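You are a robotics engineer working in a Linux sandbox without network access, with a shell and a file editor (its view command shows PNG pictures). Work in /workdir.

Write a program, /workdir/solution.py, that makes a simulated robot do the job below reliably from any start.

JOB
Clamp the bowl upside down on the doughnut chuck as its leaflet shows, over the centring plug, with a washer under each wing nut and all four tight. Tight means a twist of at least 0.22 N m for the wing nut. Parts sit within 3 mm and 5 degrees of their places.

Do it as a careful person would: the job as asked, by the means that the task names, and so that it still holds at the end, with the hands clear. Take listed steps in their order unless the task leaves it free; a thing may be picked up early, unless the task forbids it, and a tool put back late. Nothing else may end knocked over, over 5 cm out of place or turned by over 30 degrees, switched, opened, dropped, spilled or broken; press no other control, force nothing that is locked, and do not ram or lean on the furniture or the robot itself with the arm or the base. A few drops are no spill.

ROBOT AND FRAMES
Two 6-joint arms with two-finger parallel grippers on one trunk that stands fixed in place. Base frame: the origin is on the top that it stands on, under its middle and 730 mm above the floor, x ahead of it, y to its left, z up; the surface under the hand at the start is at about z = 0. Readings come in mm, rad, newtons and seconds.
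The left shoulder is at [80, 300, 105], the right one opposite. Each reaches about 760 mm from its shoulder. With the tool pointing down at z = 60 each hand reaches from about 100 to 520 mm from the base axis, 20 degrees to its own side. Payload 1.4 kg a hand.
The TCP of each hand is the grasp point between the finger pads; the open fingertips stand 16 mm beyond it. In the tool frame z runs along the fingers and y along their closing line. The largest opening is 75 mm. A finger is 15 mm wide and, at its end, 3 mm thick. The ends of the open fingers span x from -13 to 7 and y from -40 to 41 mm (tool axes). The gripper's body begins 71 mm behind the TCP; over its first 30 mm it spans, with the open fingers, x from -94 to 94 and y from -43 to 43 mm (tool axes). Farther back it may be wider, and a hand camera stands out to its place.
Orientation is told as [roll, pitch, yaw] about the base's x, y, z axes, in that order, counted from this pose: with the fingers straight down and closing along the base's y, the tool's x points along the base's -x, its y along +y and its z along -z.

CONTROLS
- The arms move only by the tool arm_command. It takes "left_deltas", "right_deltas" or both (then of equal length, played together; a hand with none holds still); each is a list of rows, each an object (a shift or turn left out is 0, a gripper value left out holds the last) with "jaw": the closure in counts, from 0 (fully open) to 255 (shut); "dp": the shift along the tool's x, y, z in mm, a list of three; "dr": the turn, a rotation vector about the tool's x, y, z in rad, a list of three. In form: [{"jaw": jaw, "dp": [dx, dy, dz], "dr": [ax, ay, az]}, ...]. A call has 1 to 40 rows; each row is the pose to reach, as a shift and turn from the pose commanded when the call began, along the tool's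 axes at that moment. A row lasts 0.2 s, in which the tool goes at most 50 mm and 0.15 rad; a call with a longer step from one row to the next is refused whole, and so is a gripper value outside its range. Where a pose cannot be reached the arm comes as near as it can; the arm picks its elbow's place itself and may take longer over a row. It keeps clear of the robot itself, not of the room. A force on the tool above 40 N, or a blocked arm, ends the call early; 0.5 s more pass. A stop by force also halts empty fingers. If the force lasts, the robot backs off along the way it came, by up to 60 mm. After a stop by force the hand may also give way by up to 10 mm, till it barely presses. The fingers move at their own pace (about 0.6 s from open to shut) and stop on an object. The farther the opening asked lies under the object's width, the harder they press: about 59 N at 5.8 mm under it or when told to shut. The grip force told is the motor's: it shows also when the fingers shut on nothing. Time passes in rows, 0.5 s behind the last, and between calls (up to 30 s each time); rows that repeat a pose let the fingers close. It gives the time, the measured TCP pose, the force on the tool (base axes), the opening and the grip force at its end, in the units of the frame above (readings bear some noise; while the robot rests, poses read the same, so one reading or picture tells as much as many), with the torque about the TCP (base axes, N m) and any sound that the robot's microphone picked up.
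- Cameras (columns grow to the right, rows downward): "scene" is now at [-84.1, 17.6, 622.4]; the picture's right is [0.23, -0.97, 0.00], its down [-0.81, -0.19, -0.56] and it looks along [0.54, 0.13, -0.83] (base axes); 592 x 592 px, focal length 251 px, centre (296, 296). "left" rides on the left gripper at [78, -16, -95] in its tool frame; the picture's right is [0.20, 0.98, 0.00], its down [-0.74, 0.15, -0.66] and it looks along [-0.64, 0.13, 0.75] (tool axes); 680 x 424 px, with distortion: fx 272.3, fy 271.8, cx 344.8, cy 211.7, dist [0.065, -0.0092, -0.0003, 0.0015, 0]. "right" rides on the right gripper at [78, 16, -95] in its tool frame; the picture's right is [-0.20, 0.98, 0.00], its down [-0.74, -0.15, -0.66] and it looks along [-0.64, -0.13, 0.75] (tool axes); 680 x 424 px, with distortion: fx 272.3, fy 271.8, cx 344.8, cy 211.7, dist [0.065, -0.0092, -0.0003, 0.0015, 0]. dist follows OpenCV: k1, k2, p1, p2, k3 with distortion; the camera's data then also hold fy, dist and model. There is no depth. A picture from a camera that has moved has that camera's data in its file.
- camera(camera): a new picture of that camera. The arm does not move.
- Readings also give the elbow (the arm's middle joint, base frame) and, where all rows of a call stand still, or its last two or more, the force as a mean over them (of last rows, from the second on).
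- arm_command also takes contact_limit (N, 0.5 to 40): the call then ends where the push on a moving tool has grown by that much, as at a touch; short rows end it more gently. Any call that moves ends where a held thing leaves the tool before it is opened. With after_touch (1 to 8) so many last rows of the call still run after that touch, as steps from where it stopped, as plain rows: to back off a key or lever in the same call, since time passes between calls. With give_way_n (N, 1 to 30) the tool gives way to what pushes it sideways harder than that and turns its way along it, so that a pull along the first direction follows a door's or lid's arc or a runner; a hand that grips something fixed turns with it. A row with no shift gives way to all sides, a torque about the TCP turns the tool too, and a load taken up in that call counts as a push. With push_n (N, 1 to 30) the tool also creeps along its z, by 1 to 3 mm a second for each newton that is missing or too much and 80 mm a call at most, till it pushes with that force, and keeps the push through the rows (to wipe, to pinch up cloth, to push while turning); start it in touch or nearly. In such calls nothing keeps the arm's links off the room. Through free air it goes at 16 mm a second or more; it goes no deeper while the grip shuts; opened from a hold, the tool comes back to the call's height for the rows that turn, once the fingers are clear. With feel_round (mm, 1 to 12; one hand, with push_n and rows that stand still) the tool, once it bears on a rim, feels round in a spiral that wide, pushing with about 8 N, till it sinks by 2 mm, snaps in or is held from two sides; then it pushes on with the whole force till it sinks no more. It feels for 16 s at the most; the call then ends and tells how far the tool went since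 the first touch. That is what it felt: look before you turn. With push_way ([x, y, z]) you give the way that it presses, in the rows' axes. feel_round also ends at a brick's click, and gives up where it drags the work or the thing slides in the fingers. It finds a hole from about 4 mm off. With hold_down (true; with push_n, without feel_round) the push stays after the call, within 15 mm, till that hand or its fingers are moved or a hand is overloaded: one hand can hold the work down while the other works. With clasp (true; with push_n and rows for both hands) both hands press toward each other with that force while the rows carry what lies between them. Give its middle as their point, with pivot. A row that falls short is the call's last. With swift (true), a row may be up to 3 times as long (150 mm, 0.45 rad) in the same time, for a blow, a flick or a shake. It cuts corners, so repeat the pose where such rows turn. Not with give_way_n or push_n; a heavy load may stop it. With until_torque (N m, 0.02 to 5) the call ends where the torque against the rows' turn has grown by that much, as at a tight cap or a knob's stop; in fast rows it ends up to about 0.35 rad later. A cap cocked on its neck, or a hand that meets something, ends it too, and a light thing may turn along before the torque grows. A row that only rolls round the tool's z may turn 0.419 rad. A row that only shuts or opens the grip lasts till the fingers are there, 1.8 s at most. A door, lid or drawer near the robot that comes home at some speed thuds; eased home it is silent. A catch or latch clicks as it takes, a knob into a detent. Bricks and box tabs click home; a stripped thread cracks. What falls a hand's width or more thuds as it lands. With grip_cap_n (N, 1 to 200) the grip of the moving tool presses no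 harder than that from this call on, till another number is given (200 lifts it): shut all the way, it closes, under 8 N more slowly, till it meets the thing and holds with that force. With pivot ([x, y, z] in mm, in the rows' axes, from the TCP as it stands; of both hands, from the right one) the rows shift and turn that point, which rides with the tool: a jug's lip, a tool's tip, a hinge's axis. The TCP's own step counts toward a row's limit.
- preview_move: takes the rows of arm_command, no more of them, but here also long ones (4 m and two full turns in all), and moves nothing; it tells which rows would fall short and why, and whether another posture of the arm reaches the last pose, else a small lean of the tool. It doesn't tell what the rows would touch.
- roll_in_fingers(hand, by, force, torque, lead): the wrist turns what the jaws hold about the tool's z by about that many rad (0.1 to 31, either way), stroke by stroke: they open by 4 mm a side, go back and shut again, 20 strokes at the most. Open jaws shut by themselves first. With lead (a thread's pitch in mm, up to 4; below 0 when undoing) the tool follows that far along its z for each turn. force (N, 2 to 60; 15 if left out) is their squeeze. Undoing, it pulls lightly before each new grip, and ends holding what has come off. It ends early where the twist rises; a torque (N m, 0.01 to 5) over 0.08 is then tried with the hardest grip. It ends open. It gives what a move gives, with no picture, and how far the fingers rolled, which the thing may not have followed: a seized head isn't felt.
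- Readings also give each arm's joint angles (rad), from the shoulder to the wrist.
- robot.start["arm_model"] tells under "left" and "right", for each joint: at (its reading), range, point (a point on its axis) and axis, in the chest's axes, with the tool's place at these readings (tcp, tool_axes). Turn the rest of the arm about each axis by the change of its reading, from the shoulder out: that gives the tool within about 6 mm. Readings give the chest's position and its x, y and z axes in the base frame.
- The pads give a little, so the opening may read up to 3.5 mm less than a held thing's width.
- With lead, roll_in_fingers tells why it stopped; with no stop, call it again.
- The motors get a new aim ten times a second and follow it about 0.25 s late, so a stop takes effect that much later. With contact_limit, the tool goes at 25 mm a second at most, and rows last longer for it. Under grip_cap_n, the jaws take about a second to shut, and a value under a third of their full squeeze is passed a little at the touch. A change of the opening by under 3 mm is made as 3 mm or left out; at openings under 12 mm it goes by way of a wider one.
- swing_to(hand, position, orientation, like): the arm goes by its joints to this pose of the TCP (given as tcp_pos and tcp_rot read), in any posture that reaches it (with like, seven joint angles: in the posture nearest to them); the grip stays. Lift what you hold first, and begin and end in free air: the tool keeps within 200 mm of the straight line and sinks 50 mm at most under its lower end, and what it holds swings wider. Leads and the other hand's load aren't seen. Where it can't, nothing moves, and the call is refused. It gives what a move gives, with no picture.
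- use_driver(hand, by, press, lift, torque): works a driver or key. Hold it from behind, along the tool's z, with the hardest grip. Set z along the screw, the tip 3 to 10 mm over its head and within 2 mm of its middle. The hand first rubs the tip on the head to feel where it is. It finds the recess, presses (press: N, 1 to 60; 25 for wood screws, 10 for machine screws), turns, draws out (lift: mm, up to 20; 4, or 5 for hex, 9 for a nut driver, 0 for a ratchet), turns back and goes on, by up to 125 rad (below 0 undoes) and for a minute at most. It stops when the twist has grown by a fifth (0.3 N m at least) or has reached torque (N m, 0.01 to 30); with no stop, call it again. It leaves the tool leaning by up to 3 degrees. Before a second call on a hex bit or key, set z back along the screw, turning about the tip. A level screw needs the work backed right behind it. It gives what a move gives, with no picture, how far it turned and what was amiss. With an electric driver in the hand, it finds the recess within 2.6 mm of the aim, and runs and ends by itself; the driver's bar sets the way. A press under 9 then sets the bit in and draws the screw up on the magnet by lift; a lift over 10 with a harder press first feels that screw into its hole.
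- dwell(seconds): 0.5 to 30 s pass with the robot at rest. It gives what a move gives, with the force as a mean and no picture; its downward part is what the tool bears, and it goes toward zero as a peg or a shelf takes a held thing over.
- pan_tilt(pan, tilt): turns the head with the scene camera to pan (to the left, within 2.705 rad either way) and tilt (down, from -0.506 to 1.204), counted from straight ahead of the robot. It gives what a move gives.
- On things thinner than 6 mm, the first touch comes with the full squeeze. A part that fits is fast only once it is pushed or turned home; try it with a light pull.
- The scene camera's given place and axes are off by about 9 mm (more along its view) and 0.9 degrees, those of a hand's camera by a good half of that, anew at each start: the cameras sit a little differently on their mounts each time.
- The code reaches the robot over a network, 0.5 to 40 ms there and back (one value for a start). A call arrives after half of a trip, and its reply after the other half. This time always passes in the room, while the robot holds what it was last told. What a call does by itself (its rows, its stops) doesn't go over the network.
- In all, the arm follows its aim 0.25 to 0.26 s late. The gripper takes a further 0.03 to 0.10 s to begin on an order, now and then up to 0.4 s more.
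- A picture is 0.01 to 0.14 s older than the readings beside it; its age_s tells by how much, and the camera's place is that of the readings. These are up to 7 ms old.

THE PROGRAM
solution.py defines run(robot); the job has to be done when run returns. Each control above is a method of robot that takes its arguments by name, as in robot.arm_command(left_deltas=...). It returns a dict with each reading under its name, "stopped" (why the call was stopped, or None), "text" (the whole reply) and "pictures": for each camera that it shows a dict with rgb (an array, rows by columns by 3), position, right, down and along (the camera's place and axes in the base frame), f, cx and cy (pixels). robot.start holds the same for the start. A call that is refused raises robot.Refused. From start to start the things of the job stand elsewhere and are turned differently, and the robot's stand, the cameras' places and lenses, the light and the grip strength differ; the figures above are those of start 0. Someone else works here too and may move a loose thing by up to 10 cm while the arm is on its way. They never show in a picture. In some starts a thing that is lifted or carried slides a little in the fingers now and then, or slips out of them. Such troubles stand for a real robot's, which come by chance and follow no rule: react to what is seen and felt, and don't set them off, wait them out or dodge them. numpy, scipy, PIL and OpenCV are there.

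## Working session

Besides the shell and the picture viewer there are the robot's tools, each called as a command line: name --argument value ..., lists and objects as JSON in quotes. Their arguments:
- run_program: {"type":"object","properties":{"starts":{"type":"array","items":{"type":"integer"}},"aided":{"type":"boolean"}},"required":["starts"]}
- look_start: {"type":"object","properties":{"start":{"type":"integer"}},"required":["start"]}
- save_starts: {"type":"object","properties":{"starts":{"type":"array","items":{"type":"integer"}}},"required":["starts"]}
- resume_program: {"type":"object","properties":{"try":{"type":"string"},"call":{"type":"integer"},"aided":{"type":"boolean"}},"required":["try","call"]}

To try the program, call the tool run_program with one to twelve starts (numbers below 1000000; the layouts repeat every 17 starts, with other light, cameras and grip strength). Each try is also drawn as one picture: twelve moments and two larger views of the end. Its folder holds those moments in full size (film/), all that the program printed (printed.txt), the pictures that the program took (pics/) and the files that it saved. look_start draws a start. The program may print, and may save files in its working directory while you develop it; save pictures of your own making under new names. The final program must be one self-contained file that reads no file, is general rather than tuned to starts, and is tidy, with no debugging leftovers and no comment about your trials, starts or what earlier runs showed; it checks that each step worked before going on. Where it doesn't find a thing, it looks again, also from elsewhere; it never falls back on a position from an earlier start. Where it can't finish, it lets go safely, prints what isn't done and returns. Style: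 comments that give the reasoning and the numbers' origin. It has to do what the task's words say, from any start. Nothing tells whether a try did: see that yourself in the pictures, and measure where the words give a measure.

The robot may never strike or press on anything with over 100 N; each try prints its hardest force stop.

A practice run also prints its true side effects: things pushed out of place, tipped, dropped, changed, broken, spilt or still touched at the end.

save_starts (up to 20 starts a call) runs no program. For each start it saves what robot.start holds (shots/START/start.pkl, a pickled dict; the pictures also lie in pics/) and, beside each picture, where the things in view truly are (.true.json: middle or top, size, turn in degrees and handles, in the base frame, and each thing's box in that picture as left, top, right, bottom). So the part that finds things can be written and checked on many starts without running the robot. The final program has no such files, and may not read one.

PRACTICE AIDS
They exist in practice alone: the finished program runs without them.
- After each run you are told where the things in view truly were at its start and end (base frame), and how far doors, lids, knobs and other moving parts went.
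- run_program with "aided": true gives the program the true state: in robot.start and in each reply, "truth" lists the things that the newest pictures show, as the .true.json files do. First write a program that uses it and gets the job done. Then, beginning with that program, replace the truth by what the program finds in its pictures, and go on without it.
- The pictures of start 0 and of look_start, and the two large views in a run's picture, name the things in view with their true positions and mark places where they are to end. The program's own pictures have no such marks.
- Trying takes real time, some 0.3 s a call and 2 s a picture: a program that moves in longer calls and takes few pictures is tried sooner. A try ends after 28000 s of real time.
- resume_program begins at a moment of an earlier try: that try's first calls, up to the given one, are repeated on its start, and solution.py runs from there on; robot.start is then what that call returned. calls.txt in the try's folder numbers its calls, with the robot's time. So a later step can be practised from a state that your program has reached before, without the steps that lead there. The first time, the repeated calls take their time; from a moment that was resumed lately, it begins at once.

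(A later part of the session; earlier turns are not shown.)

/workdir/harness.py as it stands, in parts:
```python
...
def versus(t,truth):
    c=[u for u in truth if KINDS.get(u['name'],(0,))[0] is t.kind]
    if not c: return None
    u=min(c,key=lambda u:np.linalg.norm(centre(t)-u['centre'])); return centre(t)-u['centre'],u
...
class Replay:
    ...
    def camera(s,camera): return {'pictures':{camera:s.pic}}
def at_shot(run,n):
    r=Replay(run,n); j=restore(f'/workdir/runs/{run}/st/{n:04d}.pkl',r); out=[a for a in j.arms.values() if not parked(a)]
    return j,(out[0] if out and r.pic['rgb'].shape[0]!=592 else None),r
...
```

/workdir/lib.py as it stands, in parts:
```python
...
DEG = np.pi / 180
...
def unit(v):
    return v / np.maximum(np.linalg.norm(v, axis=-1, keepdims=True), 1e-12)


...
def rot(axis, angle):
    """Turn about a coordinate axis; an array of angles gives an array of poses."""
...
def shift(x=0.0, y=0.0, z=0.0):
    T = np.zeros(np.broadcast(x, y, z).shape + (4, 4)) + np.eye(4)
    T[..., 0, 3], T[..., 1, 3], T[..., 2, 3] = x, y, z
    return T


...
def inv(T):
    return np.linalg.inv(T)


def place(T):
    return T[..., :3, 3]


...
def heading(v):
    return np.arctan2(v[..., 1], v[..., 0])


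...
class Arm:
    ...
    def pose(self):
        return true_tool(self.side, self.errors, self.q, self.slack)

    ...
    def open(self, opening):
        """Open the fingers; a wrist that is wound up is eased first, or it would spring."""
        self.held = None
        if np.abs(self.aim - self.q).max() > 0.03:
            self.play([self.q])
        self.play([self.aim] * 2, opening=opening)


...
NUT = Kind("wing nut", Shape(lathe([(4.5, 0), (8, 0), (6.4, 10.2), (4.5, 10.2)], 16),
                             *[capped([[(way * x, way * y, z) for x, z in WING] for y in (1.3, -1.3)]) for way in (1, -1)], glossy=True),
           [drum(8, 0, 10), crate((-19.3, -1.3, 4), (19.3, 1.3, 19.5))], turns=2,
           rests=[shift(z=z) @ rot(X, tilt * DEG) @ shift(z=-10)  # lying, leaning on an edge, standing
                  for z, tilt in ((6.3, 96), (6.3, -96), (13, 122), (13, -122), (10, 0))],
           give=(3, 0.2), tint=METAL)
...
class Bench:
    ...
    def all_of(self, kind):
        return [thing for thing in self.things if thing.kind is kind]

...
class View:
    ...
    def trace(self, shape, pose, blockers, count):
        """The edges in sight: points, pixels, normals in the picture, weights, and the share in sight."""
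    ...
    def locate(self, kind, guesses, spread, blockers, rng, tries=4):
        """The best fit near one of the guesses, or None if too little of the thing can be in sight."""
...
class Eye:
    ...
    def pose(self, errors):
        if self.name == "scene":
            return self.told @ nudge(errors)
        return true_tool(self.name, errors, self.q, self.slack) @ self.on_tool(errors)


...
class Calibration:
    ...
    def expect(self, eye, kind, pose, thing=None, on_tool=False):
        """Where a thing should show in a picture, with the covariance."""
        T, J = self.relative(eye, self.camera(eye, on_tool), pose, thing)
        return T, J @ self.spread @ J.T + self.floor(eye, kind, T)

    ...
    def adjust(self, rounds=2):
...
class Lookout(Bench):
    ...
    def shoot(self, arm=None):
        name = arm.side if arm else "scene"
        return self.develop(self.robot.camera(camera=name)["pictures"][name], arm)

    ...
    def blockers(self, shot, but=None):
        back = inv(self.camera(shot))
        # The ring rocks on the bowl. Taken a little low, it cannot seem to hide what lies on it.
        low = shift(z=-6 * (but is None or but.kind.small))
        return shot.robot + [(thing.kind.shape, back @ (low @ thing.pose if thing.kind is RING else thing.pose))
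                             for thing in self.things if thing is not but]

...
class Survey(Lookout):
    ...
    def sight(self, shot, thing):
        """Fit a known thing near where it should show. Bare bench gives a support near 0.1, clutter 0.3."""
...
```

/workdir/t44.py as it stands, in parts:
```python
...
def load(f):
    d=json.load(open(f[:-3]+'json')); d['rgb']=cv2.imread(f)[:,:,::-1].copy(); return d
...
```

```bash
cd /workdir; grep -aE "reach |drive|SETBACK|shove |spin " runs/073_start73/log.txt | awk '{$1=$1};1' | cut -c1-130 | tail -190
```

```text
78 SETBACK the plug is not where it was
106 SETBACK the right arm stopped short (stopped in row 4 (right hand): the held thing left the tool;
366 spin 0 12 None left lean 56 z 101.0 -> 95.1 97.4 yaw -85 -73 seen 1 None
385 spin 0 6 None left lean 56 z 97.4 -> 94.2 93.3 yaw -85 -79 seen 1 None
454 spin 1 12 None right lean 17 z 101.5 -> 95.6 95.2 yaw -60 -47 seen 1 None
463 spin 1 2 None right lean 17 z 95.2 -> 94.5 94.3 yaw -60 -59 seen 1 None
532 spin 3 12 None right lean 17 z 101.1 -> 95.0 96.7 yaw 15 74 seen 1 None
547 spin 3 5 None right lean 18 z 96.7 -> 94.0 94.8 yaw 15 35 seen 1 None
556 spin 3 2 None right lean 18 z 94.8 -> 93.7 94.4 yaw 15 3 seen 1 None
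657 spin 2 12 None right lean 18 z 101.4 -> 94.9 95.2 yaw -15 -11 seen 1 None
666 spin 2 2 None right lean 18 z 95.2 -> 93.9 94.5 yaw -15 -6 seen 1 None
673 spin 2 1 None right lean 17 z 94.5 -> 93.1 93.6 yaw -15 4 seen 1 None
683 reach left turn 8 lean 62.5
690 drive 0 30 False z 93.7 yaw -111 seen 1 None
695 reach right turn 7 lean 2.5
716 drive 2 180 False z 93.4 yaw -177 seen 1 None
720 reach right turn 7 lean 10.0
745 drive 1 180 False z 94.0 yaw 127 seen 1 None
749 reach right turn 7 lean 2.5
770 drive 3 180 False z 93.9 yaw -176 seen 1 None
780 reach left turn 7 lean 77.5
788 drive 0 15 False z 93.8 yaw -134 seen 1 None
796 reach right turn 19 lean 2.5
835 drive 2 146 True z 93.3 yaw 42 seen 1 None
838 reach right turn 19 lean 10.0
868 drive 1 155 True z 93.7 yaw -26 seen 1 None
873 reach right turn 19 lean 2.5
885 drive 3 23 True z 93.7 yaw 164 seen 1 None
885 MARK shove robot 1758s
907 shove 0 92 False yaw -134 -> 134 seen 0 None
907 drive 0 92 False z 93.5 yaw 134 seen 0 None
914 reach right turn 7 lean 2.5
928 drive 2 35 True z 93.1 yaw 13 seen 1 None
933 reach right turn 7 lean 10.0
942 drive 1 11 True z 93.7 yaw -31 seen 1 None
947 reach right turn 19 lean 2.5
958 drive 3 19 True z 93.7 yaw 148 seen 1 None
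958 MARK shove robot 1844s
972 shove 0 14 False yaw 142 -> 119 seen 1 None
972 drive 0 14 False z 93.7 yaw 119 seen 1 None
976 reach right turn 7 lean 2.5
984 drive 2 7 True z 93.3 yaw 14 seen 1 None
987 reach right turn 7 lean 10.0
996 drive 1 11 True z 93.7 yaw -35 seen 1 None
999 reach right turn 19 lean 2.5
1008 drive 3 11 True z 93.6 yaw 141 seen 1 None
1008 MARK shove robot 1913s
1023 shove 0 18 False yaw 118 -> 100 seen 0 None
1023 drive 0 18 False z 93.6 yaw 100 seen 0 None
1030 reach right turn 7 lean 2.5
1038 drive 2 7 True z 93.2 yaw 7 seen 1 None
1041 reach right turn 7 lean 10.0
1049 drive 1 7 True z 93.7 yaw -35 seen 1 None
1052 reach right turn 19 lean 10.0
1060 drive 3 7 True z 93.7 yaw 139 seen 1 None
1060 MARK shove robot 1982s
1076 shove 0 18 False yaw 112 -> 94 seen 0 None
1076 drive 0 18 False z 93.6 yaw 94 seen 0 None
1080 reach right turn 7 lean 2.5
1086 drive 2 -1 True z 93.3 yaw 14 seen 1 None
1089 reach right turn 7 lean 10.0
1098 drive 1 11 True z 93.9 yaw -51 seen 1 None
1101 reach right turn 19 lean 2.5
1109 drive 3 7 True z 93.8 yaw 138 seen 1 None
1119 reach left turn 19 lean 56.0
1126 drive 0 15 False z 93.6 yaw 79 seen 0 None
1130 reach right turn 7 lean 2.5
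1138 drive 2 7 True z 93.4 yaw 14 seen 1 None
1141 reach right turn 7 lean 10.0
1147 drive 1 -1 True z 93.8 yaw -41 seen 1 None
1152 reach right turn 19 lean 2.5
1160 drive 3 7 True z 93.7 yaw 136 seen 1 None
1160 MARK shove robot 2123s
1181 shove 0 80 False yaw 43 -> -61 seen 1 None
1181 drive 0 80 False z 93.3 yaw -61 seen 1 None
1187 reach right turn 7 lean 2.5
1195 drive 2 7 True z 93.4 yaw 14 seen 1 None
1199 reach right turn 7 lean 10.0
1207 drive 1 7 True z 93.6 yaw -41 seen 1 None
1212 reach right turn 19 lean -5.0
1219 drive 3 3 True z 93.3 yaw 136 seen 1 None
1219 MARK shove robot 2200s
1236 shove 0 18 False yaw -62 -> -80 seen 0 None
1236 drive 0 18 False z 93.7 yaw -80 seen 0 None
1243 reach right turn 7 lean 2.5
1251 drive 2 7 True z 93.4 yaw 14 seen 1 None
1257 reach right turn 7 lean 10.0
1265 drive 1 7 True z 93.8 yaw -41 seen 1 None
1268 reach right turn 19 lean -5.0
1276 drive 3 7 True z 93.4 yaw 131 seen 1 None
1286 reach left turn 8 lean 62.5
1293 drive 0 30 False z 93.8 yaw -103 seen 0 None
1298 reach right turn 7 lean 2.5
1306 drive 2 7 True z 93.4 yaw 14 seen 1 None
1311 reach right turn 7 lean 10.0
1320 drive 1 11 True z 93.9 yaw -43 seen 1 None
1325 reach right turn 19 lean -5.0
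1332 drive 3 3 True z 93.4 yaw 130 seen 1 None
1342 reach left turn 7 lean 77.5
1350 drive 0 15 False z 94.0 yaw -124 seen 0 None
1355 reach right turn 7 lean 2.5
1363 drive 2 7 True z 93.5 yaw 14 seen 1 None
1367 reach right turn 7 lean 10.0
1374 drive 1 7 True z 94.0 yaw -42 seen 1 None
1379 reach right turn 19 lean -5.0
1388 drive 3 11 True z 93.1 yaw 123 seen 1 None
1388 MARK shove robot 2433s
1411 SETBACK the left arm stopped short (out of reach)
1414 shove 0 15 False yaw -124 -> -140 seen 0 None
1414 drive 0 15 False z 93.8 yaw -140 seen 0 None
1418 reach right turn 7 lean 2.5
1426 drive 2 7 True z 93.3 yaw 14 seen 1 None
1429 reach right turn 7 lean 10.0
1437 drive 1 7 True z 93.8 yaw -43 seen 1 None
1441 reach right turn 7 lean -5.0
1449 drive 3 7 True z 93.0 yaw 119 seen 1 None
1449 MARK shove robot 2514s
1464 shove 0 68 False yaw -148 -> 144 seen 1 None
1464 drive 0 68 False z 93.2 yaw 144 seen 1 None
1469 reach right turn 7 lean 2.5
1477 drive 2 7 True z 93.3 yaw 14 seen 1 None
1481 reach right turn 7 lean 10.0
1489 drive 1 7 True z 93.8 yaw -43 seen 1 None
1492 reach right turn 19 lean -5.0
1500 drive 3 7 True z 93.1 yaw 117 seen 1 None
1500 MARK shove robot 2585s
1516 shove 0 18 False yaw 144 -> 123 seen 1 None
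1516 drive 0 18 False z 93.3 yaw 123 seen 1 None
1521 reach right turn 7 lean 2.5
1529 drive 2 7 True z 93.2 yaw 13 seen 1 None
1532 reach right turn 7 lean 10.0
1540 drive 1 7 True z 93.6 yaw -43 seen 1 None
1544 reach right turn 19 lean -5.0
1551 drive 3 3 True z 93.0 yaw 117 seen 1 None
1551 MARK shove robot 2657s
1564 shove 0 11 False yaw 123 -> 112 seen 0 None
1564 drive 0 11 False z 93.5 yaw 112 seen 0 None
1568 reach right turn 7 lean 2.5
1576 drive 2 7 True z 93.2 yaw 14 seen 1 None
1580 reach right turn 7 lean 10.0
1588 drive 1 7 True z 93.7 yaw -44 seen 1 None
1594 reach right turn 19 lean -5.0
1602 drive 3 7 True z 93.5 yaw 115 seen 1 None
1602 MARK shove robot 2728s
1602 SETBACK no hand can turn the wing nut on
1604 MARK shove robot 2732s
1604 SETBACK no hand can turn the wing nut on
1606 MARK shove robot 2735s
1606 SETBACK no hand can turn the wing nut on
1608 MARK shove robot 2737s
1608 SETBACK no hand can turn the wing nut on
1610 MARK shove robot 2740s
1610 SETBACK no hand can turn the wing nut on
1612 MARK shove robot 2742s
1612 SETBACK no hand can turn the wing nut on
1614 MARK shove robot 2744s
1614 SETBACK no hand can turn the wing nut on
1616 MARK shove robot 2747s
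1616 SETBACK no hand can turn the wing nut on
```

```bash
cd /workdir; awk '($1>=1008 && $1<=1030) || ($1>=1551 && $1<=1566) || $1>=1602' runs/073_start73/log.txt | cut -c1-190 | head -90
```

```text
1008 look right ring 0.75 leafl 0.52 bowl 0.62 chuck 0.47 washe 0.71 washe 0.78 washe 0.69 wing  0.31 wing  0.39 wing  0.41 wing  0.56 | miss
1008 drive 3 11 True z 93.6 yaw 141 seen 1 None
1008 MARK shove robot 1913s
1014 look left ring 0.79 bowl 0.63 washe 0.68 washe 0.62 wing  0.35 wing  0.40 wing  0.57 | miss wing 
1018 settle 0.51 in 3
1019   push [-0. -0. -0.] read [-4.5 12.4 -1.1] exerted [-0.7 -0.7  0.5  0.2] tip [ 165.7 -332.9  109. ] [ 175.84 -321.49  114.62] lean 70
1020   push [-1.7 -5.2 -0.9] read [ 0.2 -0.6  0.1] exerted [-0.2 -1.4  0.4  0. ] tip [ 155.7 -344.6  115.3] [ 165.87 -333.03  120.7 ] lean 71
1021   push 0 read [-1.8  4.7  0.7] exerted [0.4 1.8 1.  0.1] tip [ 155.9 -340.   113.9] [ 166.15 -328.61  119.44] lean 70
1023 look left ring 0.49 bowl 0.64 washe 0.51 washe 0.75 wing  0.50 wing  0.45 | miss wing 
1023 shove 0 18 False yaw 118 -> 100 seen 0 None
1023 drive 0 18 False z 93.6 yaw 100 seen 0 None
1026 look right ring 0.69 leafl 0.49 washe 0.70 washe 0.63 wing  0.57 wing  0.39 | miss wing 
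1030 settle 1.70 in 3
1030 reach right turn 7 lean 2.5
1551 look right ring 0.68 leafl 0.48 chuck 0.47 washe 0.67 washe 0.73 washe 0.71 wing  0.41 wing  0.33 wing  0.29 wing  0.46 | miss
1551 drive 3 3 True z 93.0 yaw 117 seen 1 None
1551 MARK shove robot 2657s
1556 look left ring 0.88 bowl 0.57 washe 0.56 washe 0.65 washe 0.60 wing  0.46 wing  0.39 wing  0.54 | miss wing 
1557 settle 0.40 in 0
1558   push [-0. -0. -0.] read [ 0.2  1.  -1.2] exerted [-0.3 -0.1 -0.   0.1] tip [ 164.2 -332.3  106.2] [ 173.42 -320.01  111.77] lean 70
1559   push [-0. -0. -0.] read [ 2.3 -4.6  1.8] exerted [-0.4 -0.5  0.4  0.1] tip [ 163.6 -338.2  109.5] [ 172.65 -325.84  115.  ] lean 70
1560   push [-0. -0. -0.] read [-2.2  7.9 -1.9] exerted [-0.5 -0.9 -0.5  0.1] tip [ 160.5 -339.6  106.1] [ 169.63 -327.34  111.68] lean 70
1561   push [-0. -0. -0.] read [-4.7 12.8 -1.8] exerted [-0.4 -1.  -1.1  0. ] tip [ 158.9 -342.7  106.2] [ 168.03 -330.43  111.76] lean 70
1562   push 0 read [-0.7 -1.1 -1. ] exerted [0.2 0.5 0.8 0. ] tip [ 161.2 -338.5  101.9] [ 170.32 -326.26  107.53] lean 70
1564 look left ring 0.87 bowl 0.65 washe 0.43 wing  0.33 | miss wing  wing 
1564 shove 0 11 False yaw 123 -> 112 seen 0 None
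1564 drive 0 11 False z 93.5 yaw 112 seen 0 None
1602 look right ring 0.67 leafl 0.48 chuck 0.51 washe 0.66 washe 0.74 washe 0.70 wing  0.41 wing  0.34 wing  0.47 | miss
1602 drive 3 7 True z 93.5 yaw 115 seen 1 None
1602 MARK shove robot 2728s
1602 SETBACK no hand can turn the wing nut on
1604 MARK shove robot 2732s
1604 SETBACK no hand can turn the wing nut on
1606 MARK shove robot 2735s
1606 SETBACK no hand can turn the wing nut on
1608 MARK shove robot 2737s
1608 SETBACK no hand can turn the wing nut on
1610 MARK shove robot 2740s
1610 SETBACK no hand can turn the wing nut on
1612 MARK shove robot 2742s
1612 SETBACK no hand can turn the wing nut on
1614 MARK shove robot 2744s
1614 SETBACK no hand can turn the wing nut on
1616 MARK shove robot 2747s
1616 SETBACK no hand can turn the wing nut on
1616 FAILED 11 tightening the wing nuts Traceback (most recent call last):
  File "/workdir/harness.py", line 112, in go
    try: j.persist(*step)
         ~~~~~~~~~^^^^^^^
  File "/workdir/lib.py", line 2495, in persist
    return step(*arguments)
  File "/workdir/lib.py", line 2467, in tighten
    angle, tight = self.persist(self.pull_up, at)
                   ~~~~~~~~~~~~^^^^^^^^^^^^^^^^^^
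  File "/workdir/lib.py", line 2500, in persist
    raise Defeat(reason)
lib.Defeat: no hand can turn the wing nut on
```

```bash
cd /workdir; cat sv.py; ls runs/073_start73/st | grep jpg | awk -F. '$1>=880' | tr '\n' ' '
```

```text
# sv.py run n1 n2 ... : montage of annotated shots
import sys; from vis import *
a=sys.argv[2:]; sc=float(a.pop(0)) if '.' in a[0] else .55
ims=[cv2.imread(f'runs/{sys.argv[1]}/st/{int(n):04d}.jpg') for n in a]
for im,n in zip(ims,a): cv2.putText(im,n,(10,40),0,1.3,(0,255,255),3)
tile(ims,2 if len(ims)<5 else 3,'view/c.png',sc)
0885.jpg 0891.jpg 0907.jpg 0912.jpg 0928.jpg 0930.jpg 0942.jpg 0944.jpg 0958.jpg 0964.jpg 0972.jpg 0975.jpg 0984.jpg 0986.jpg 0996.jpg 0998.jpg 1008.jpg 1014.jpg 1023.jpg 1026.jpg 1038.jpg 1040.jpg 1049.jpg 1051.jpg 1060.jpg 1066.jpg 1076.jpg 1079.jpg 1086.jpg 1088.jpg 1098.jpg 1100.jpg 1109.jpg 1115.jpg 1126.jpg 1129.jpg 1138.jpg 1140.jpg 1147.jpg 1149.jpg 1160.jpg 1166.jpg 1181.jpg 1186.jpg 1195.jpg 1197.jpg 1207.jpg 1209.jpg 1219.jpg 1226.jpg 1236.jpg 1239.jpg 1251.jpg 1253.jpg 1265.jpg 1267.jpg 1276.jpg 1282.jpg 1293.jpg 1296.jpg 1306.jpg 1308.jpg 1320.jpg 1322.jpg 1332.jpg 1338.jpg 1350.jpg 1353.jpg 1363.jpg 1365.jpg 1374.jpg 1376.jpg 1388.jpg 1394.jpg 1414.jpg 1417.jpg 1426.jpg 1428.jpg 1437.jpg 1439.jpg 1449.jpg 1452.jpg 1464.jpg 1467.jpg 1477.jpg 1479.jpg 1489.jpg 1491.jpg 1500.jpg 1503.jpg 1516.jpg 1519.jpg 1529.jpg 1531.jpg 1540.jpg 1542.jpg 1551.jpg 1556.jpg 1564.jpg 1567.jpg 1576.jpg 1578.jpg 1588.jpg 1590.jpg 1602.jpg 
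```

```bash
cd /workdir; python3 sv.py 073_start73 .45 1014 1023 1556 1564 1578 1602
```

```text
(no output)
```

View /workdir/view/c.png

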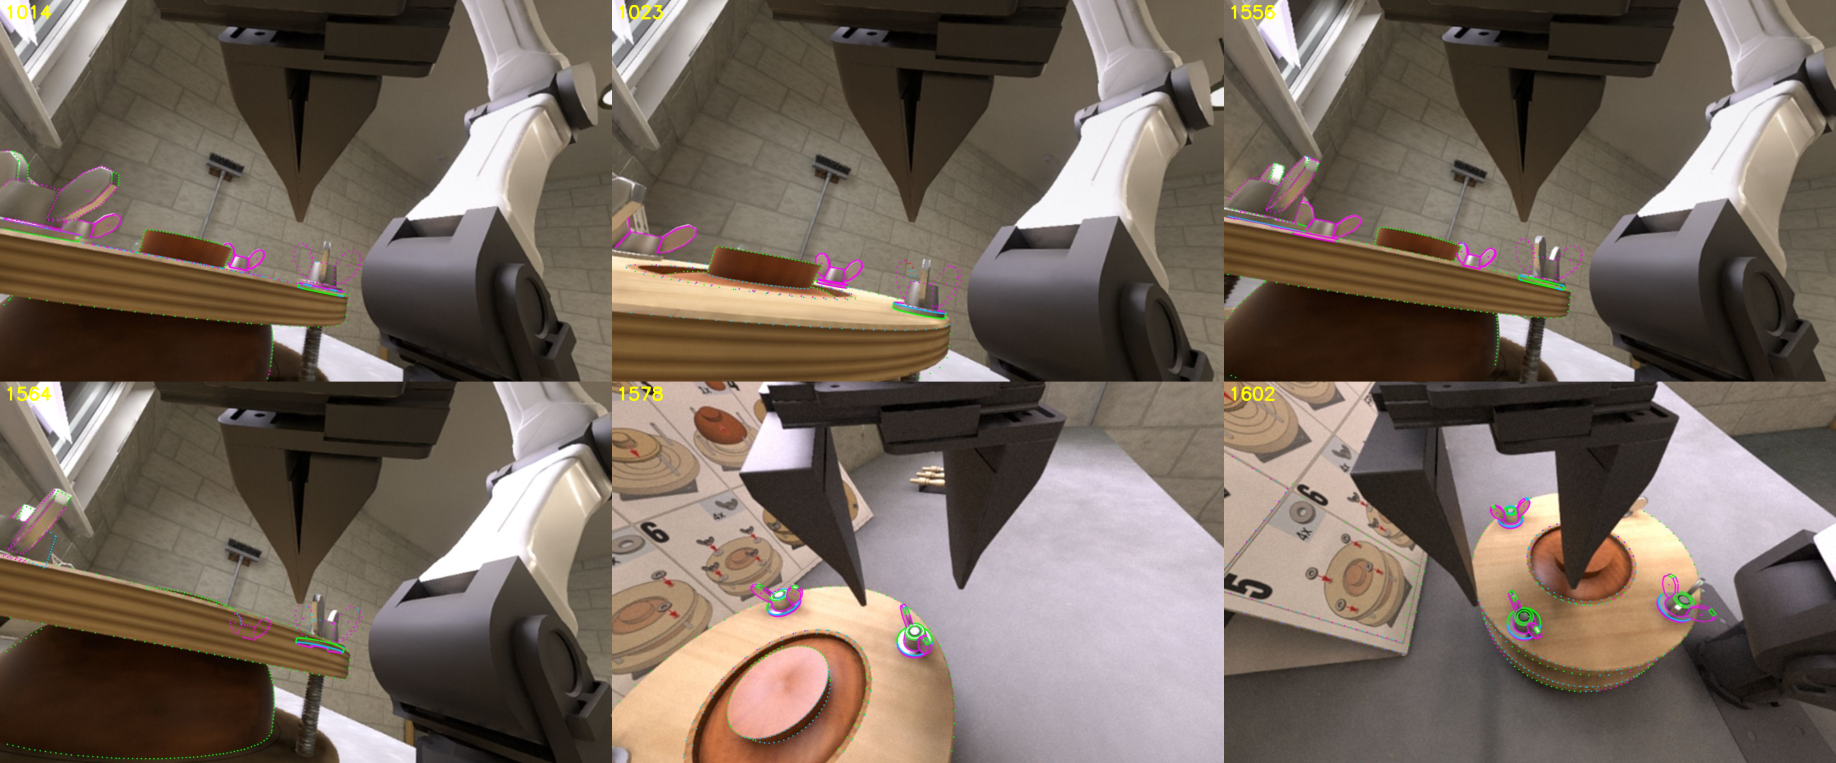

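```bash
cd /workdir; for d in runs/05[5-9]* runs/06* runs/07*; do n=$(ls $d/st 2>/dev/null | grep -c pic); t=$(grep -ac "drive" $d/log.txt 2>/dev/null); a=$(grep -a "drive" $d/log.txt 2>/dev/null | grep -avc "None$"); echo "$d pics $n drives $t withtruth $a"; done; nproc; free -g | head -2
```

```text
runs/055_start17 pics 12 drives 0 withtruth 0
runs/056_start17 pics 25 drives 0 withtruth 0
runs/057_start32 pics 27 drives 0 withtruth 0
runs/058_start17 pics 16 drives 0 withtruth 0
runs/059_start17 pics 39 drives 0 withtruth 0
runs/060_start36 pics 154 drives 13 withtruth 13
runs/060_start42 pics 154 drives 15 withtruth 15
runs/061_start39 pics 650 drives 0 withtruth 0
runs/061_start45 pics 167 drives 16 withtruth 16
runs/062_start35 pics 0 drives  withtruth 0
runs/062_start38 pics 0 drives  withtruth 0
runs/063_start34 pics 143 drives 0 withtruth 0
runs/063_start49 pics 205 drives 0 withtruth 0
runs/064_start49 pics 6 drives 0 withtruth 0
runs/065_start49 pics 5 drives 0 withtruth 0
runs/066_start49 pics 5 drives 0 withtruth 0
runs/067_start49 pics 5 drives 0 withtruth 0
runs/068_start49 pics 101 drives 9 withtruth 9
runs/069_start40 pics 193 drives 8 withtruth 0
runs/069_start41 pics 155 drives 15 withtruth 0
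runs/070_start44 pics 228 drives 24 withtruth 0
runs/070_start46 pics 171 drives 19 withtruth 0
runs/071_start51 pics 230 drives 21 withtruth 0
runs/071_start56 pics 75 drives 0 withtruth 0
runs/072_start48 pics 148 drives 6 withtruth 0
runs/072_start73 pics 146 drives 0 withtruth 0
runs/073_start50 pics 54 drives 0 withtruth 0
runs/073_start73 pics 255 drives 60 withtruth 0
2
               total        used        free      shared  buff/cache   available
Mem:               3           0           2           0           0           3
```

```bash
cd /workdir; cat > t70.py <<'EOF'
from harness import *
import sys,glob,time
out=[]
for run in sys.argv[2:]:
    ns=sorted(int(f[-8:-4]) for f in glob.glob(f'runs/{run}/st/*.pic'))
    ns=[n for n in ns if n>(300 if '068' not in run else 0)]
    for n in ns[::max(1,len(ns)//45)]:
        try: j,arm,r=at_shot(run,n)
        except Exception as e: continue
        if arm is None: continue
        nuts=[t for t in j.all_of(NUT) if t.pose[2,3]>85 and t.done]
        if not nuts: continue
        shot=j.shoot(arm)
        for t in j.things:
            if not t.kind.small: j.sight(shot,t)
        if shot.fits: j.calibration.adjust(1)
        for t in nuts:
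            v=versus(t,r.truth)
            if not v or np.linalg.norm(v[0])>6: continue
            yaw=v[1]['yaw']*DEG; bl=j.blockers(shot,t)
            t.pose=shift(*place(t.pose))@rot(Z,yaw); sp=j.calibration.spans[t]; S=j.calibration.spread; k=sp.start+5
            S[k]=0;S[:,k]=0;S[k,k]=0.1**2
            guess,spread=j.calibration.expect(shot.eye,NUT,t.pose,t)
            d=np.linalg.norm(place(guess)); shown=shot.view.trace(NUT.shape,guess,bl,60)[-1]
            if d>300 or shown<.35: continue
            t0=time.process_time(); m=[]
            for h in range(12):
                f=shot.view.locate(NUT,[guess@rot(Z,h*15*DEG)],spread,bl,j.rng,1)
                m.append((0,h*15) if f is None else (f.merit,heading((inv(guess)@f.pose)[:3,0])/DEG))
            el=np.arcsin(-unit(t.middle-place(j.camera(shot)))[2])/DEG
            out.append((run,n,d,shown,el,np.array(m),time.process_time()-t0))
pickle.dump(out,open(sys.argv[1],'wb')); print(len(out))
EOF
(timeout 560 python3 t70.py /tmp/h1.pkl 060_start36 060_start42 061_start39 &  timeout 560 python3 t70.py /tmp/h2.pkl 061_start45 068_start49; wait)
```

```text
175
196
```

```bash
cd /workdir; cat > t71.py <<'EOF'
import pickle,numpy as np
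R=pickle.load(open('/tmp/h1.pkl','rb'))+pickle.load(open('/tmp/h2.pkl','rb'))
rows=[]
for run,n,d,shown,el,m,t in R:
    off=np.abs((m[:,1]+90)%180-90)
    true=m[off<15,0].max(initial=0); wrong=m[off>25,0].max(initial=0); typ=np.median(m[off>40,0])
    rows.append((d,shown,el,true,wrong,typ,t,off[m[:,0].argmax()]))
r=np.array(rows); print(len(r),'time',r[:,6].mean())
for name,s in (('all',r[:,0]>0),('near<160',r[:,0]<160),('160-230',(r[:,0]>=160)&(r[:,0]<230)),('>230',r[:,0]>=230),('flat el<15',r[:,2]<15),('el15-45',(r[:,2]>=15)&(r[:,2]<45)),('steep',r[:,2]>=45),('shown<.7',r[:,1]<.7)):
    x=r[s]; dd=x[:,3]-x[:,4]
    print(name,len(x),'true',np.percentile(x[:,3],[5,25,50,75]).round(2),'wrongbest',np.percentile(x[:,4],[25,50,75,95,100]).round(2),'typ',np.percentile(x[:,5],[50,95]).round(2),'diff',np.percentile(dd,[0,2,10,25,50]).round(2))
for run,n,d,shown,el,m,t in R:
    off=np.abs((m[:,1]+90)%180-90); true=m[off<15,0].max(initial=0); wrong=m[off>25,0].max(initial=0)
    if wrong>true: print(run,n,int(d),round(shown,2),int(el),round(true,2),round(wrong,2),int(off[m[:,0].argmax()]))
EOF
python3 t71.py
```

```text
371 time 0.4739974733396225
all 371 true [0.27 0.44 0.52 0.59] wrongbest [0.28 0.37 0.46 0.54 0.68] typ [0.31 0.49] diff [-0.22 -0.02  0.05  0.1   0.14]
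near<160 52 true [0.24 0.41 0.49 0.54] wrongbest [0.2  0.26 0.31 0.51 0.59] typ [0.16 0.4 ] diff [-0.12  0.07  0.09  0.13  0.19]
160-230 217 true [0.32 0.51 0.57 0.62] wrongbest [0.34 0.43 0.49 0.55 0.68] typ [0.38 0.5 ] diff [-0.22 -0.01  0.08  0.12  0.14]
>230 102 true [0.25 0.36 0.43 0.49] wrongbest [0.25 0.31 0.36 0.5  0.59] typ [0.22 0.42] diff [-0.06 -0.02  0.02  0.06  0.11]
flat el<15 62 true [0.13 0.27 0.39 0.51] wrongbest [0.22 0.26 0.32 0.43 0.46] typ [0.14 0.23] diff [-0.22 -0.1  -0.01  0.03  0.09]
el15-45 196 true [0.31 0.44 0.5  0.56] wrongbest [0.27 0.33 0.42 0.5  0.56] typ [0.28 0.45] diff [-0.12  0.01  0.07  0.11  0.15]
steep 113 true [0.46 0.55 0.6  0.65] wrongbest [0.41 0.48 0.52 0.59 0.68] typ [0.44 0.55] diff [-0.05  0.01  0.09  0.11  0.13]
shown<.7 49 true [0.15 0.35 0.43 0.53] wrongbest [0.24 0.3  0.44 0.56 0.61] typ [0.2  0.49] diff [-0.22 -0.12 -0.02  0.05  0.1 ]
060_start36 327 203 1.0 89 0.68 0.68 75
060_start36 768 270 0.46 52 0.49 0.53 89
060_start36 902 245 0.7 39 0.46 0.48 89
068_start49 978 266 0.77 13 0.23 0.24 29
068_start49 978 206 1.0 17 0.3 0.31 15
068_start49 987 264 0.59 13 0.25 0.26 29
068_start49 987 205 1.0 16 0.27 0.3 15
068_start49 1062 137 0.36 15 0.18 0.3 31
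068_start49 1062 190 0.41 10 0.13 0.24 31
068_start49 1075 213 0.7 -5 0.1 0.11 59
068_start49 1198 199 0.54 8 0.12 0.34 45
068_start49 1250 168 0.49 13 0.41 0.42 27
068_start49 1317 212 0.85 0 0.13 0.18 18
068_start49 1477 250 1.0 10 0.22 0.28 28
```

```bash
cd /workdir; awk '($1>=891 && $1<=907) || ($1>=1166 && $1<=1181) || ($1>=1394 && $1<=1414) || ($1>=1452 && $1<=1464)' runs/073_start73/log.txt | sed 's/  */ /g' | cut -c1-150; python3 sv.py 073_start73 .45 788 891 907 1166 1181 1293 1350 1452 1464
```

```text
891 look left ring 0.61 leafl 0.48 bowl 0.61 chuck 0.50 washe 0.50 wing 0.30 | miss
896 settle 0.89 in 4
897 push [ 0. -0. -0.] read [-1.4 5.8 -1.9] exerted [ 0.1 -0.4 0.2 -0. ] tip [ 162.5 -307.9 112.8] [ 161.08 -294.16 121.42] lean 58
898 push [ 0. -0. -0.] read [-1.7 6.7 -1.5] exerted [ 0.1 -1.3 -0.2 -0.1] tip [ 162.3 -311.2 112.9] [ 160.85 -297.36 121.47] lean 58
899 push [ 0. -0. -0.] read [-1.4 7.2 -0.9] exerted [ 0.2 -2.5 -0.7 -0.1] tip [ 162.8 -311.5 112.9] [ 161.39 -297.83 121.61] lean 58
900 push [ 0.1 -5. -1.4] read [0. 7. 3.7] exerted [ 0.6 -8.3 -2.2 -0.1] tip [ 162.2 -312.3 112.4] [ 160.76 -298.62 121.06] lean 58
901 push [ 0.3 -10. -2.7] read [-0.7 12.7 4.5] exerted [ 0.6 -11.2 -2.4 -0.1] tip [ 162.4 -312.7 112.1] [ 160.97 -298.95 120.8 ] lean 58
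902 push [ 0.4 -15. -4.1] read [-1.1 19.1 4.3] exerted [ 0.5 -15.8 -3.5 -0. ] tip [ 162.6 -312.9 111.8] [ 161.13 -299.18 120.52] lean 58
903 push [ 0.6 -20. -5.4] read [-1.3 26.6 6. ] exerted [ 0.3 -21. -5. 0.1] tip [ 162.7 -313.4 111.6] [ 161.27 -299.67 120.33] lean 58
904 push [ 0.7 -25.1 -6.8] read [-0.1 4.3 -0.6] exerted [ 0. -5.1 -0.6 -0. ] tip [ 168.9 -342.1 106. ] [ 166.63 -327.74 113.35] lean 63
905 push 0 read [-2.5 11. -0.7] exerted [ 0.7 0.2 0. -0.2] tip [ 163.7 -337.8 114.8] [ 162.26 -323.97 123.38] lean 58
907 look left ring 0.49 washe 0.50 | miss wing 
907 shove 0 92 False yaw -134 -> 134 seen 0 None
907 drive 0 92 False z 93.5 yaw 134 seen 0 None
1166 look left ring 0.71 leafl 0.49 bowl 0.70 chuck 0.52 washe 0.47 wing 0.31 wing 0.50 wing 0.29 | miss
1171 settle 0.26 in 4
1172 push [ 0. -0. -0.] read [-2.3 6. -2.1] exerted [ 0. -0.2 -0.1 -0. ] tip [ 163.6 -307.2 112.8] [ 163.02 -294.69 123.16] lean 50
1173 push [ 0. -0. -0.] read [ 0.5 -1.9 0.5] exerted [ 0. -1.7 -0.7 -0. ] tip [ 163.6 -312.2 114.8] [ 163.02 -299.62 125.09] lean 51
1174 push [ 0. -0. -0.] read [-2.9 10.2 -3.4] exerted [-0.1 -1.1 -0.7 -0. ] tip [ 164.8 -315.1 112. ] [ 164.21 -302.64 122.39] lean 50
1175 push [ 0. -0. -0.] read [-0.5 2.5 0.2] exerted [-0.5 -2.2 -0.9 0.1] tip [ 166.1 -320. 114. ] [ 165.43 -307.4 124.37] lean 51
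1176 push [ 0. -0. -0.] read [-2.6 10.6 -2.2] exerted [-0.5 -1.2 -0.7 0.1] tip [ 164.7 -323.5 112.4] [ 164.13 -311. 122.82] lean 50
1177 push [ 0. -0. -0.] read [-3. 12.3 -2.8] exerted [-0.4 -2.7 -1.1 0.1] tip [ 165.8 -327.6 113.9] [ 165.24 -315.04 124.27] lean 50
1178 push [ 0. -0. -0.] read [-2.2 8.5 -3. ] exerted [-0.3 -2.1 -0.8 0. ] tip [ 166.3 -332.9 114.1] [ 165.63 -320.33 124.42] lean 51
1179 push 0 read [ 1.6 -4. -0.5] exerted [-0.1 0.5 1. -0. ] tip [ 165.6 -328.1 108.8] [ 164.93 -315.63 119.3 ] lean 50
1181 look left ring 0.71 leafl 0.47 bowl 0.71 washe 0.63 wing 0.35 wing 0.37 wing 0.40 wing 0.49 | miss
1181 shove 0 80 False yaw 43 -> -61 seen 1 None
1181 drive 0 80 False z 93.3 yaw -61 seen 1 None
1394 look left ring 0.65 bowl 0.70 leafl 0.51 chuck 0.51 washe 0.47 wing 0.30 | miss
1399 settle 1.20 in 4
1400 push [ 0. -0. -0.] read [-1.5 4.7 -0.7] exerted [-0.2 -1.9 -0.7 -0. ] tip [ 161.3 -305.3 113.4] [ 159.84 -291.57 121.99] lean 58
1401 push [ 0. -0. -0.] read [-0.2 2.4 -0.6] exerted [ 0. -2.2 -0.6 -0. ] tip [ 161. -310.2 115.3] [ 159.59 -296.33 123.77] lean 59
1402 push [ 0. -0. -0.] read [-1.7 9.9 -1.7] exerted [-0.1 -1.6 -0.6 0. ] tip [ 161.6 -312.5 113.1] [ 160.23 -298.72 121.76] lean 58
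1403 push [ 0. -0. -0.] read [-1.4 8.8 -1.6] exerted [-0.2 -3.3 -0.8 0. ] tip [ 162.7 -315.4 114.9] [ 161.26 -301.58 123.47] lean 58
1404 push [ 0. -0. -0.] read [-2.4 9.6 -0.8] exerted [-0.1 -5.6 -1.4 -0. ] tip [ 162.5 -315.5 114.6] [ 161.12 -301.79 123.36] lean 58
1405 push [ 0.1 -5. -1.4] read [0.7 4.4 5.5] exerted [ 0.1 -10.3 -2.9 -0. ] tip [ 162.8 -315.9 114.3] [ 161.37 -302.19 122.99] lean 58
1406 push [ 0.3 -10. -2.7] read [ 0. 10.5 6.2] exerted [ 0.1 -14.4 -3.9 -0. ] tip [ 163. -316.1 113.7] [ 161.52 -302.42 122.41] lean 58
1407 push [ 0.4 -15. -4.1] read [ 0.7 14.1 6.8] exerted [ 0.2 -19. -5.1 -0. ] tip [ 163.2 -316.4 113.4] [ 161.76 -302.74 122.16] lean 58
1408 push [ 0.5 -20. -5.5] read [-0.8 18.8 6.9] exerted [ 0. -23.5 -6.3 0. ] tip [ 162.5 -316.9 113.1] [ 161.15 -303.17 121.82] lean 58
1409 push [ 0.7 -25.1 -6.8] read [-0.8 25.1 9.3] exerted [ 0. -27.4 -7.4 0.1] tip [ 164.5 -319.8 113.3] [ 162.89 -306.01 121.87] lean 58
1410 > ['left hand out of reach, approached as far as the arm can: row 1 (row 1: the arm would meet the other arm; short by 4.0 mm and 0.017 rad)'] [1
1411 SETBACK the left arm stopped short (out of reach)
1412 push 0 read [ 1.9 -4.5 2.4] exerted [-0.6 -0.3 -0.5 0.1] tip [ 162.6 -317.5 114.7] [ 161.2 -303.58 123.05] lean 59
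1414 look left ring 0.56 bowl 0.53 leafl 0.42 | miss wing 
1414 shove 0 15 False yaw -124 -> -140 seen 0 None
1414 drive 0 15 False z 93.8 yaw -140 seen 0 None
1452 look left ring 0.72 bowl 0.65 leafl 0.45 chuck 0.50 washe 0.60 wing 0.67 | miss
1454 settle 0.85 in 1
1455 push [ 0. -0. -0.] read [-1.4 8.1 -2.3] exerted [-0.1 0.6 0.3 -0. ] tip [ 165. -310. 106.4] [ 164.54 -297.55 116.88] lean 50
1456 push [ 0. -0. -0.] read [-2.4 10.1 -2.9] exerted [-0.2 -0.4 -0.3 0. ] tip [ 166.1 -312.7 105.6] [ 165.6 -300.28 116.18] lean 50
1457 push [ 0. -0. -0.] read [-2.9 12.1 -2.4] exerted [-0.4 -0.2 -0.2 0.1] tip [ 166.1 -314.9 105.2] [ 165.62 -302.51 115.72] lean 50
1458 push [ 0. -0. -0.] read [-2. 8.3 -2.4] exerted [-0.3 -0.6 -0.4 0.1] tip [ 166.2 -316.2 104.7] [ 165.75 -303.82 115.26] lean 49
1459 push [ 0. -5. -1.5] read [-0.7 8.1 -0.7] exerted [-0.6 -2.4 -0.4 0. ] tip [ 170.4 -323.4 101.9] [ 169.59 -310.84 112.25] lean 50
1460 push [ 0. -5. -1.5] read [-1.2 11.2 -2.2] exerted [-1.1 -2.4 -0.4 0.1] tip [ 171.9 -327.8 101. ] [ 171.08 -315.34 111.52] lean 50
1461 push [ 0. -5. -1.5] read [-0.9 9.3 -1.5] exerted [-0.9 -1.8 -0.9 0.1] tip [ 169.6 -336.3 103.5] [ 168.93 -323.62 113.73] lean 51
1462 push 0 read [ 0.7 -5.7 -2.1] exerted [-0.5 3.6 1.4 -0. ] tip [ 169.7 -334.2 105.9] [ 168.96 -321.62 116.2 ] lean 51
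1464 look left ring 0.71 bowl 0.69 leafl 0.47 washe 0.58 wing 0.34 wing 0.45 wing 0.46 | miss wing 
1464 shove 0 68 False yaw -148 -> 144 seen 1 None
1464 drive 0 68 False z 93.2 yaw 144 seen 1 None
```

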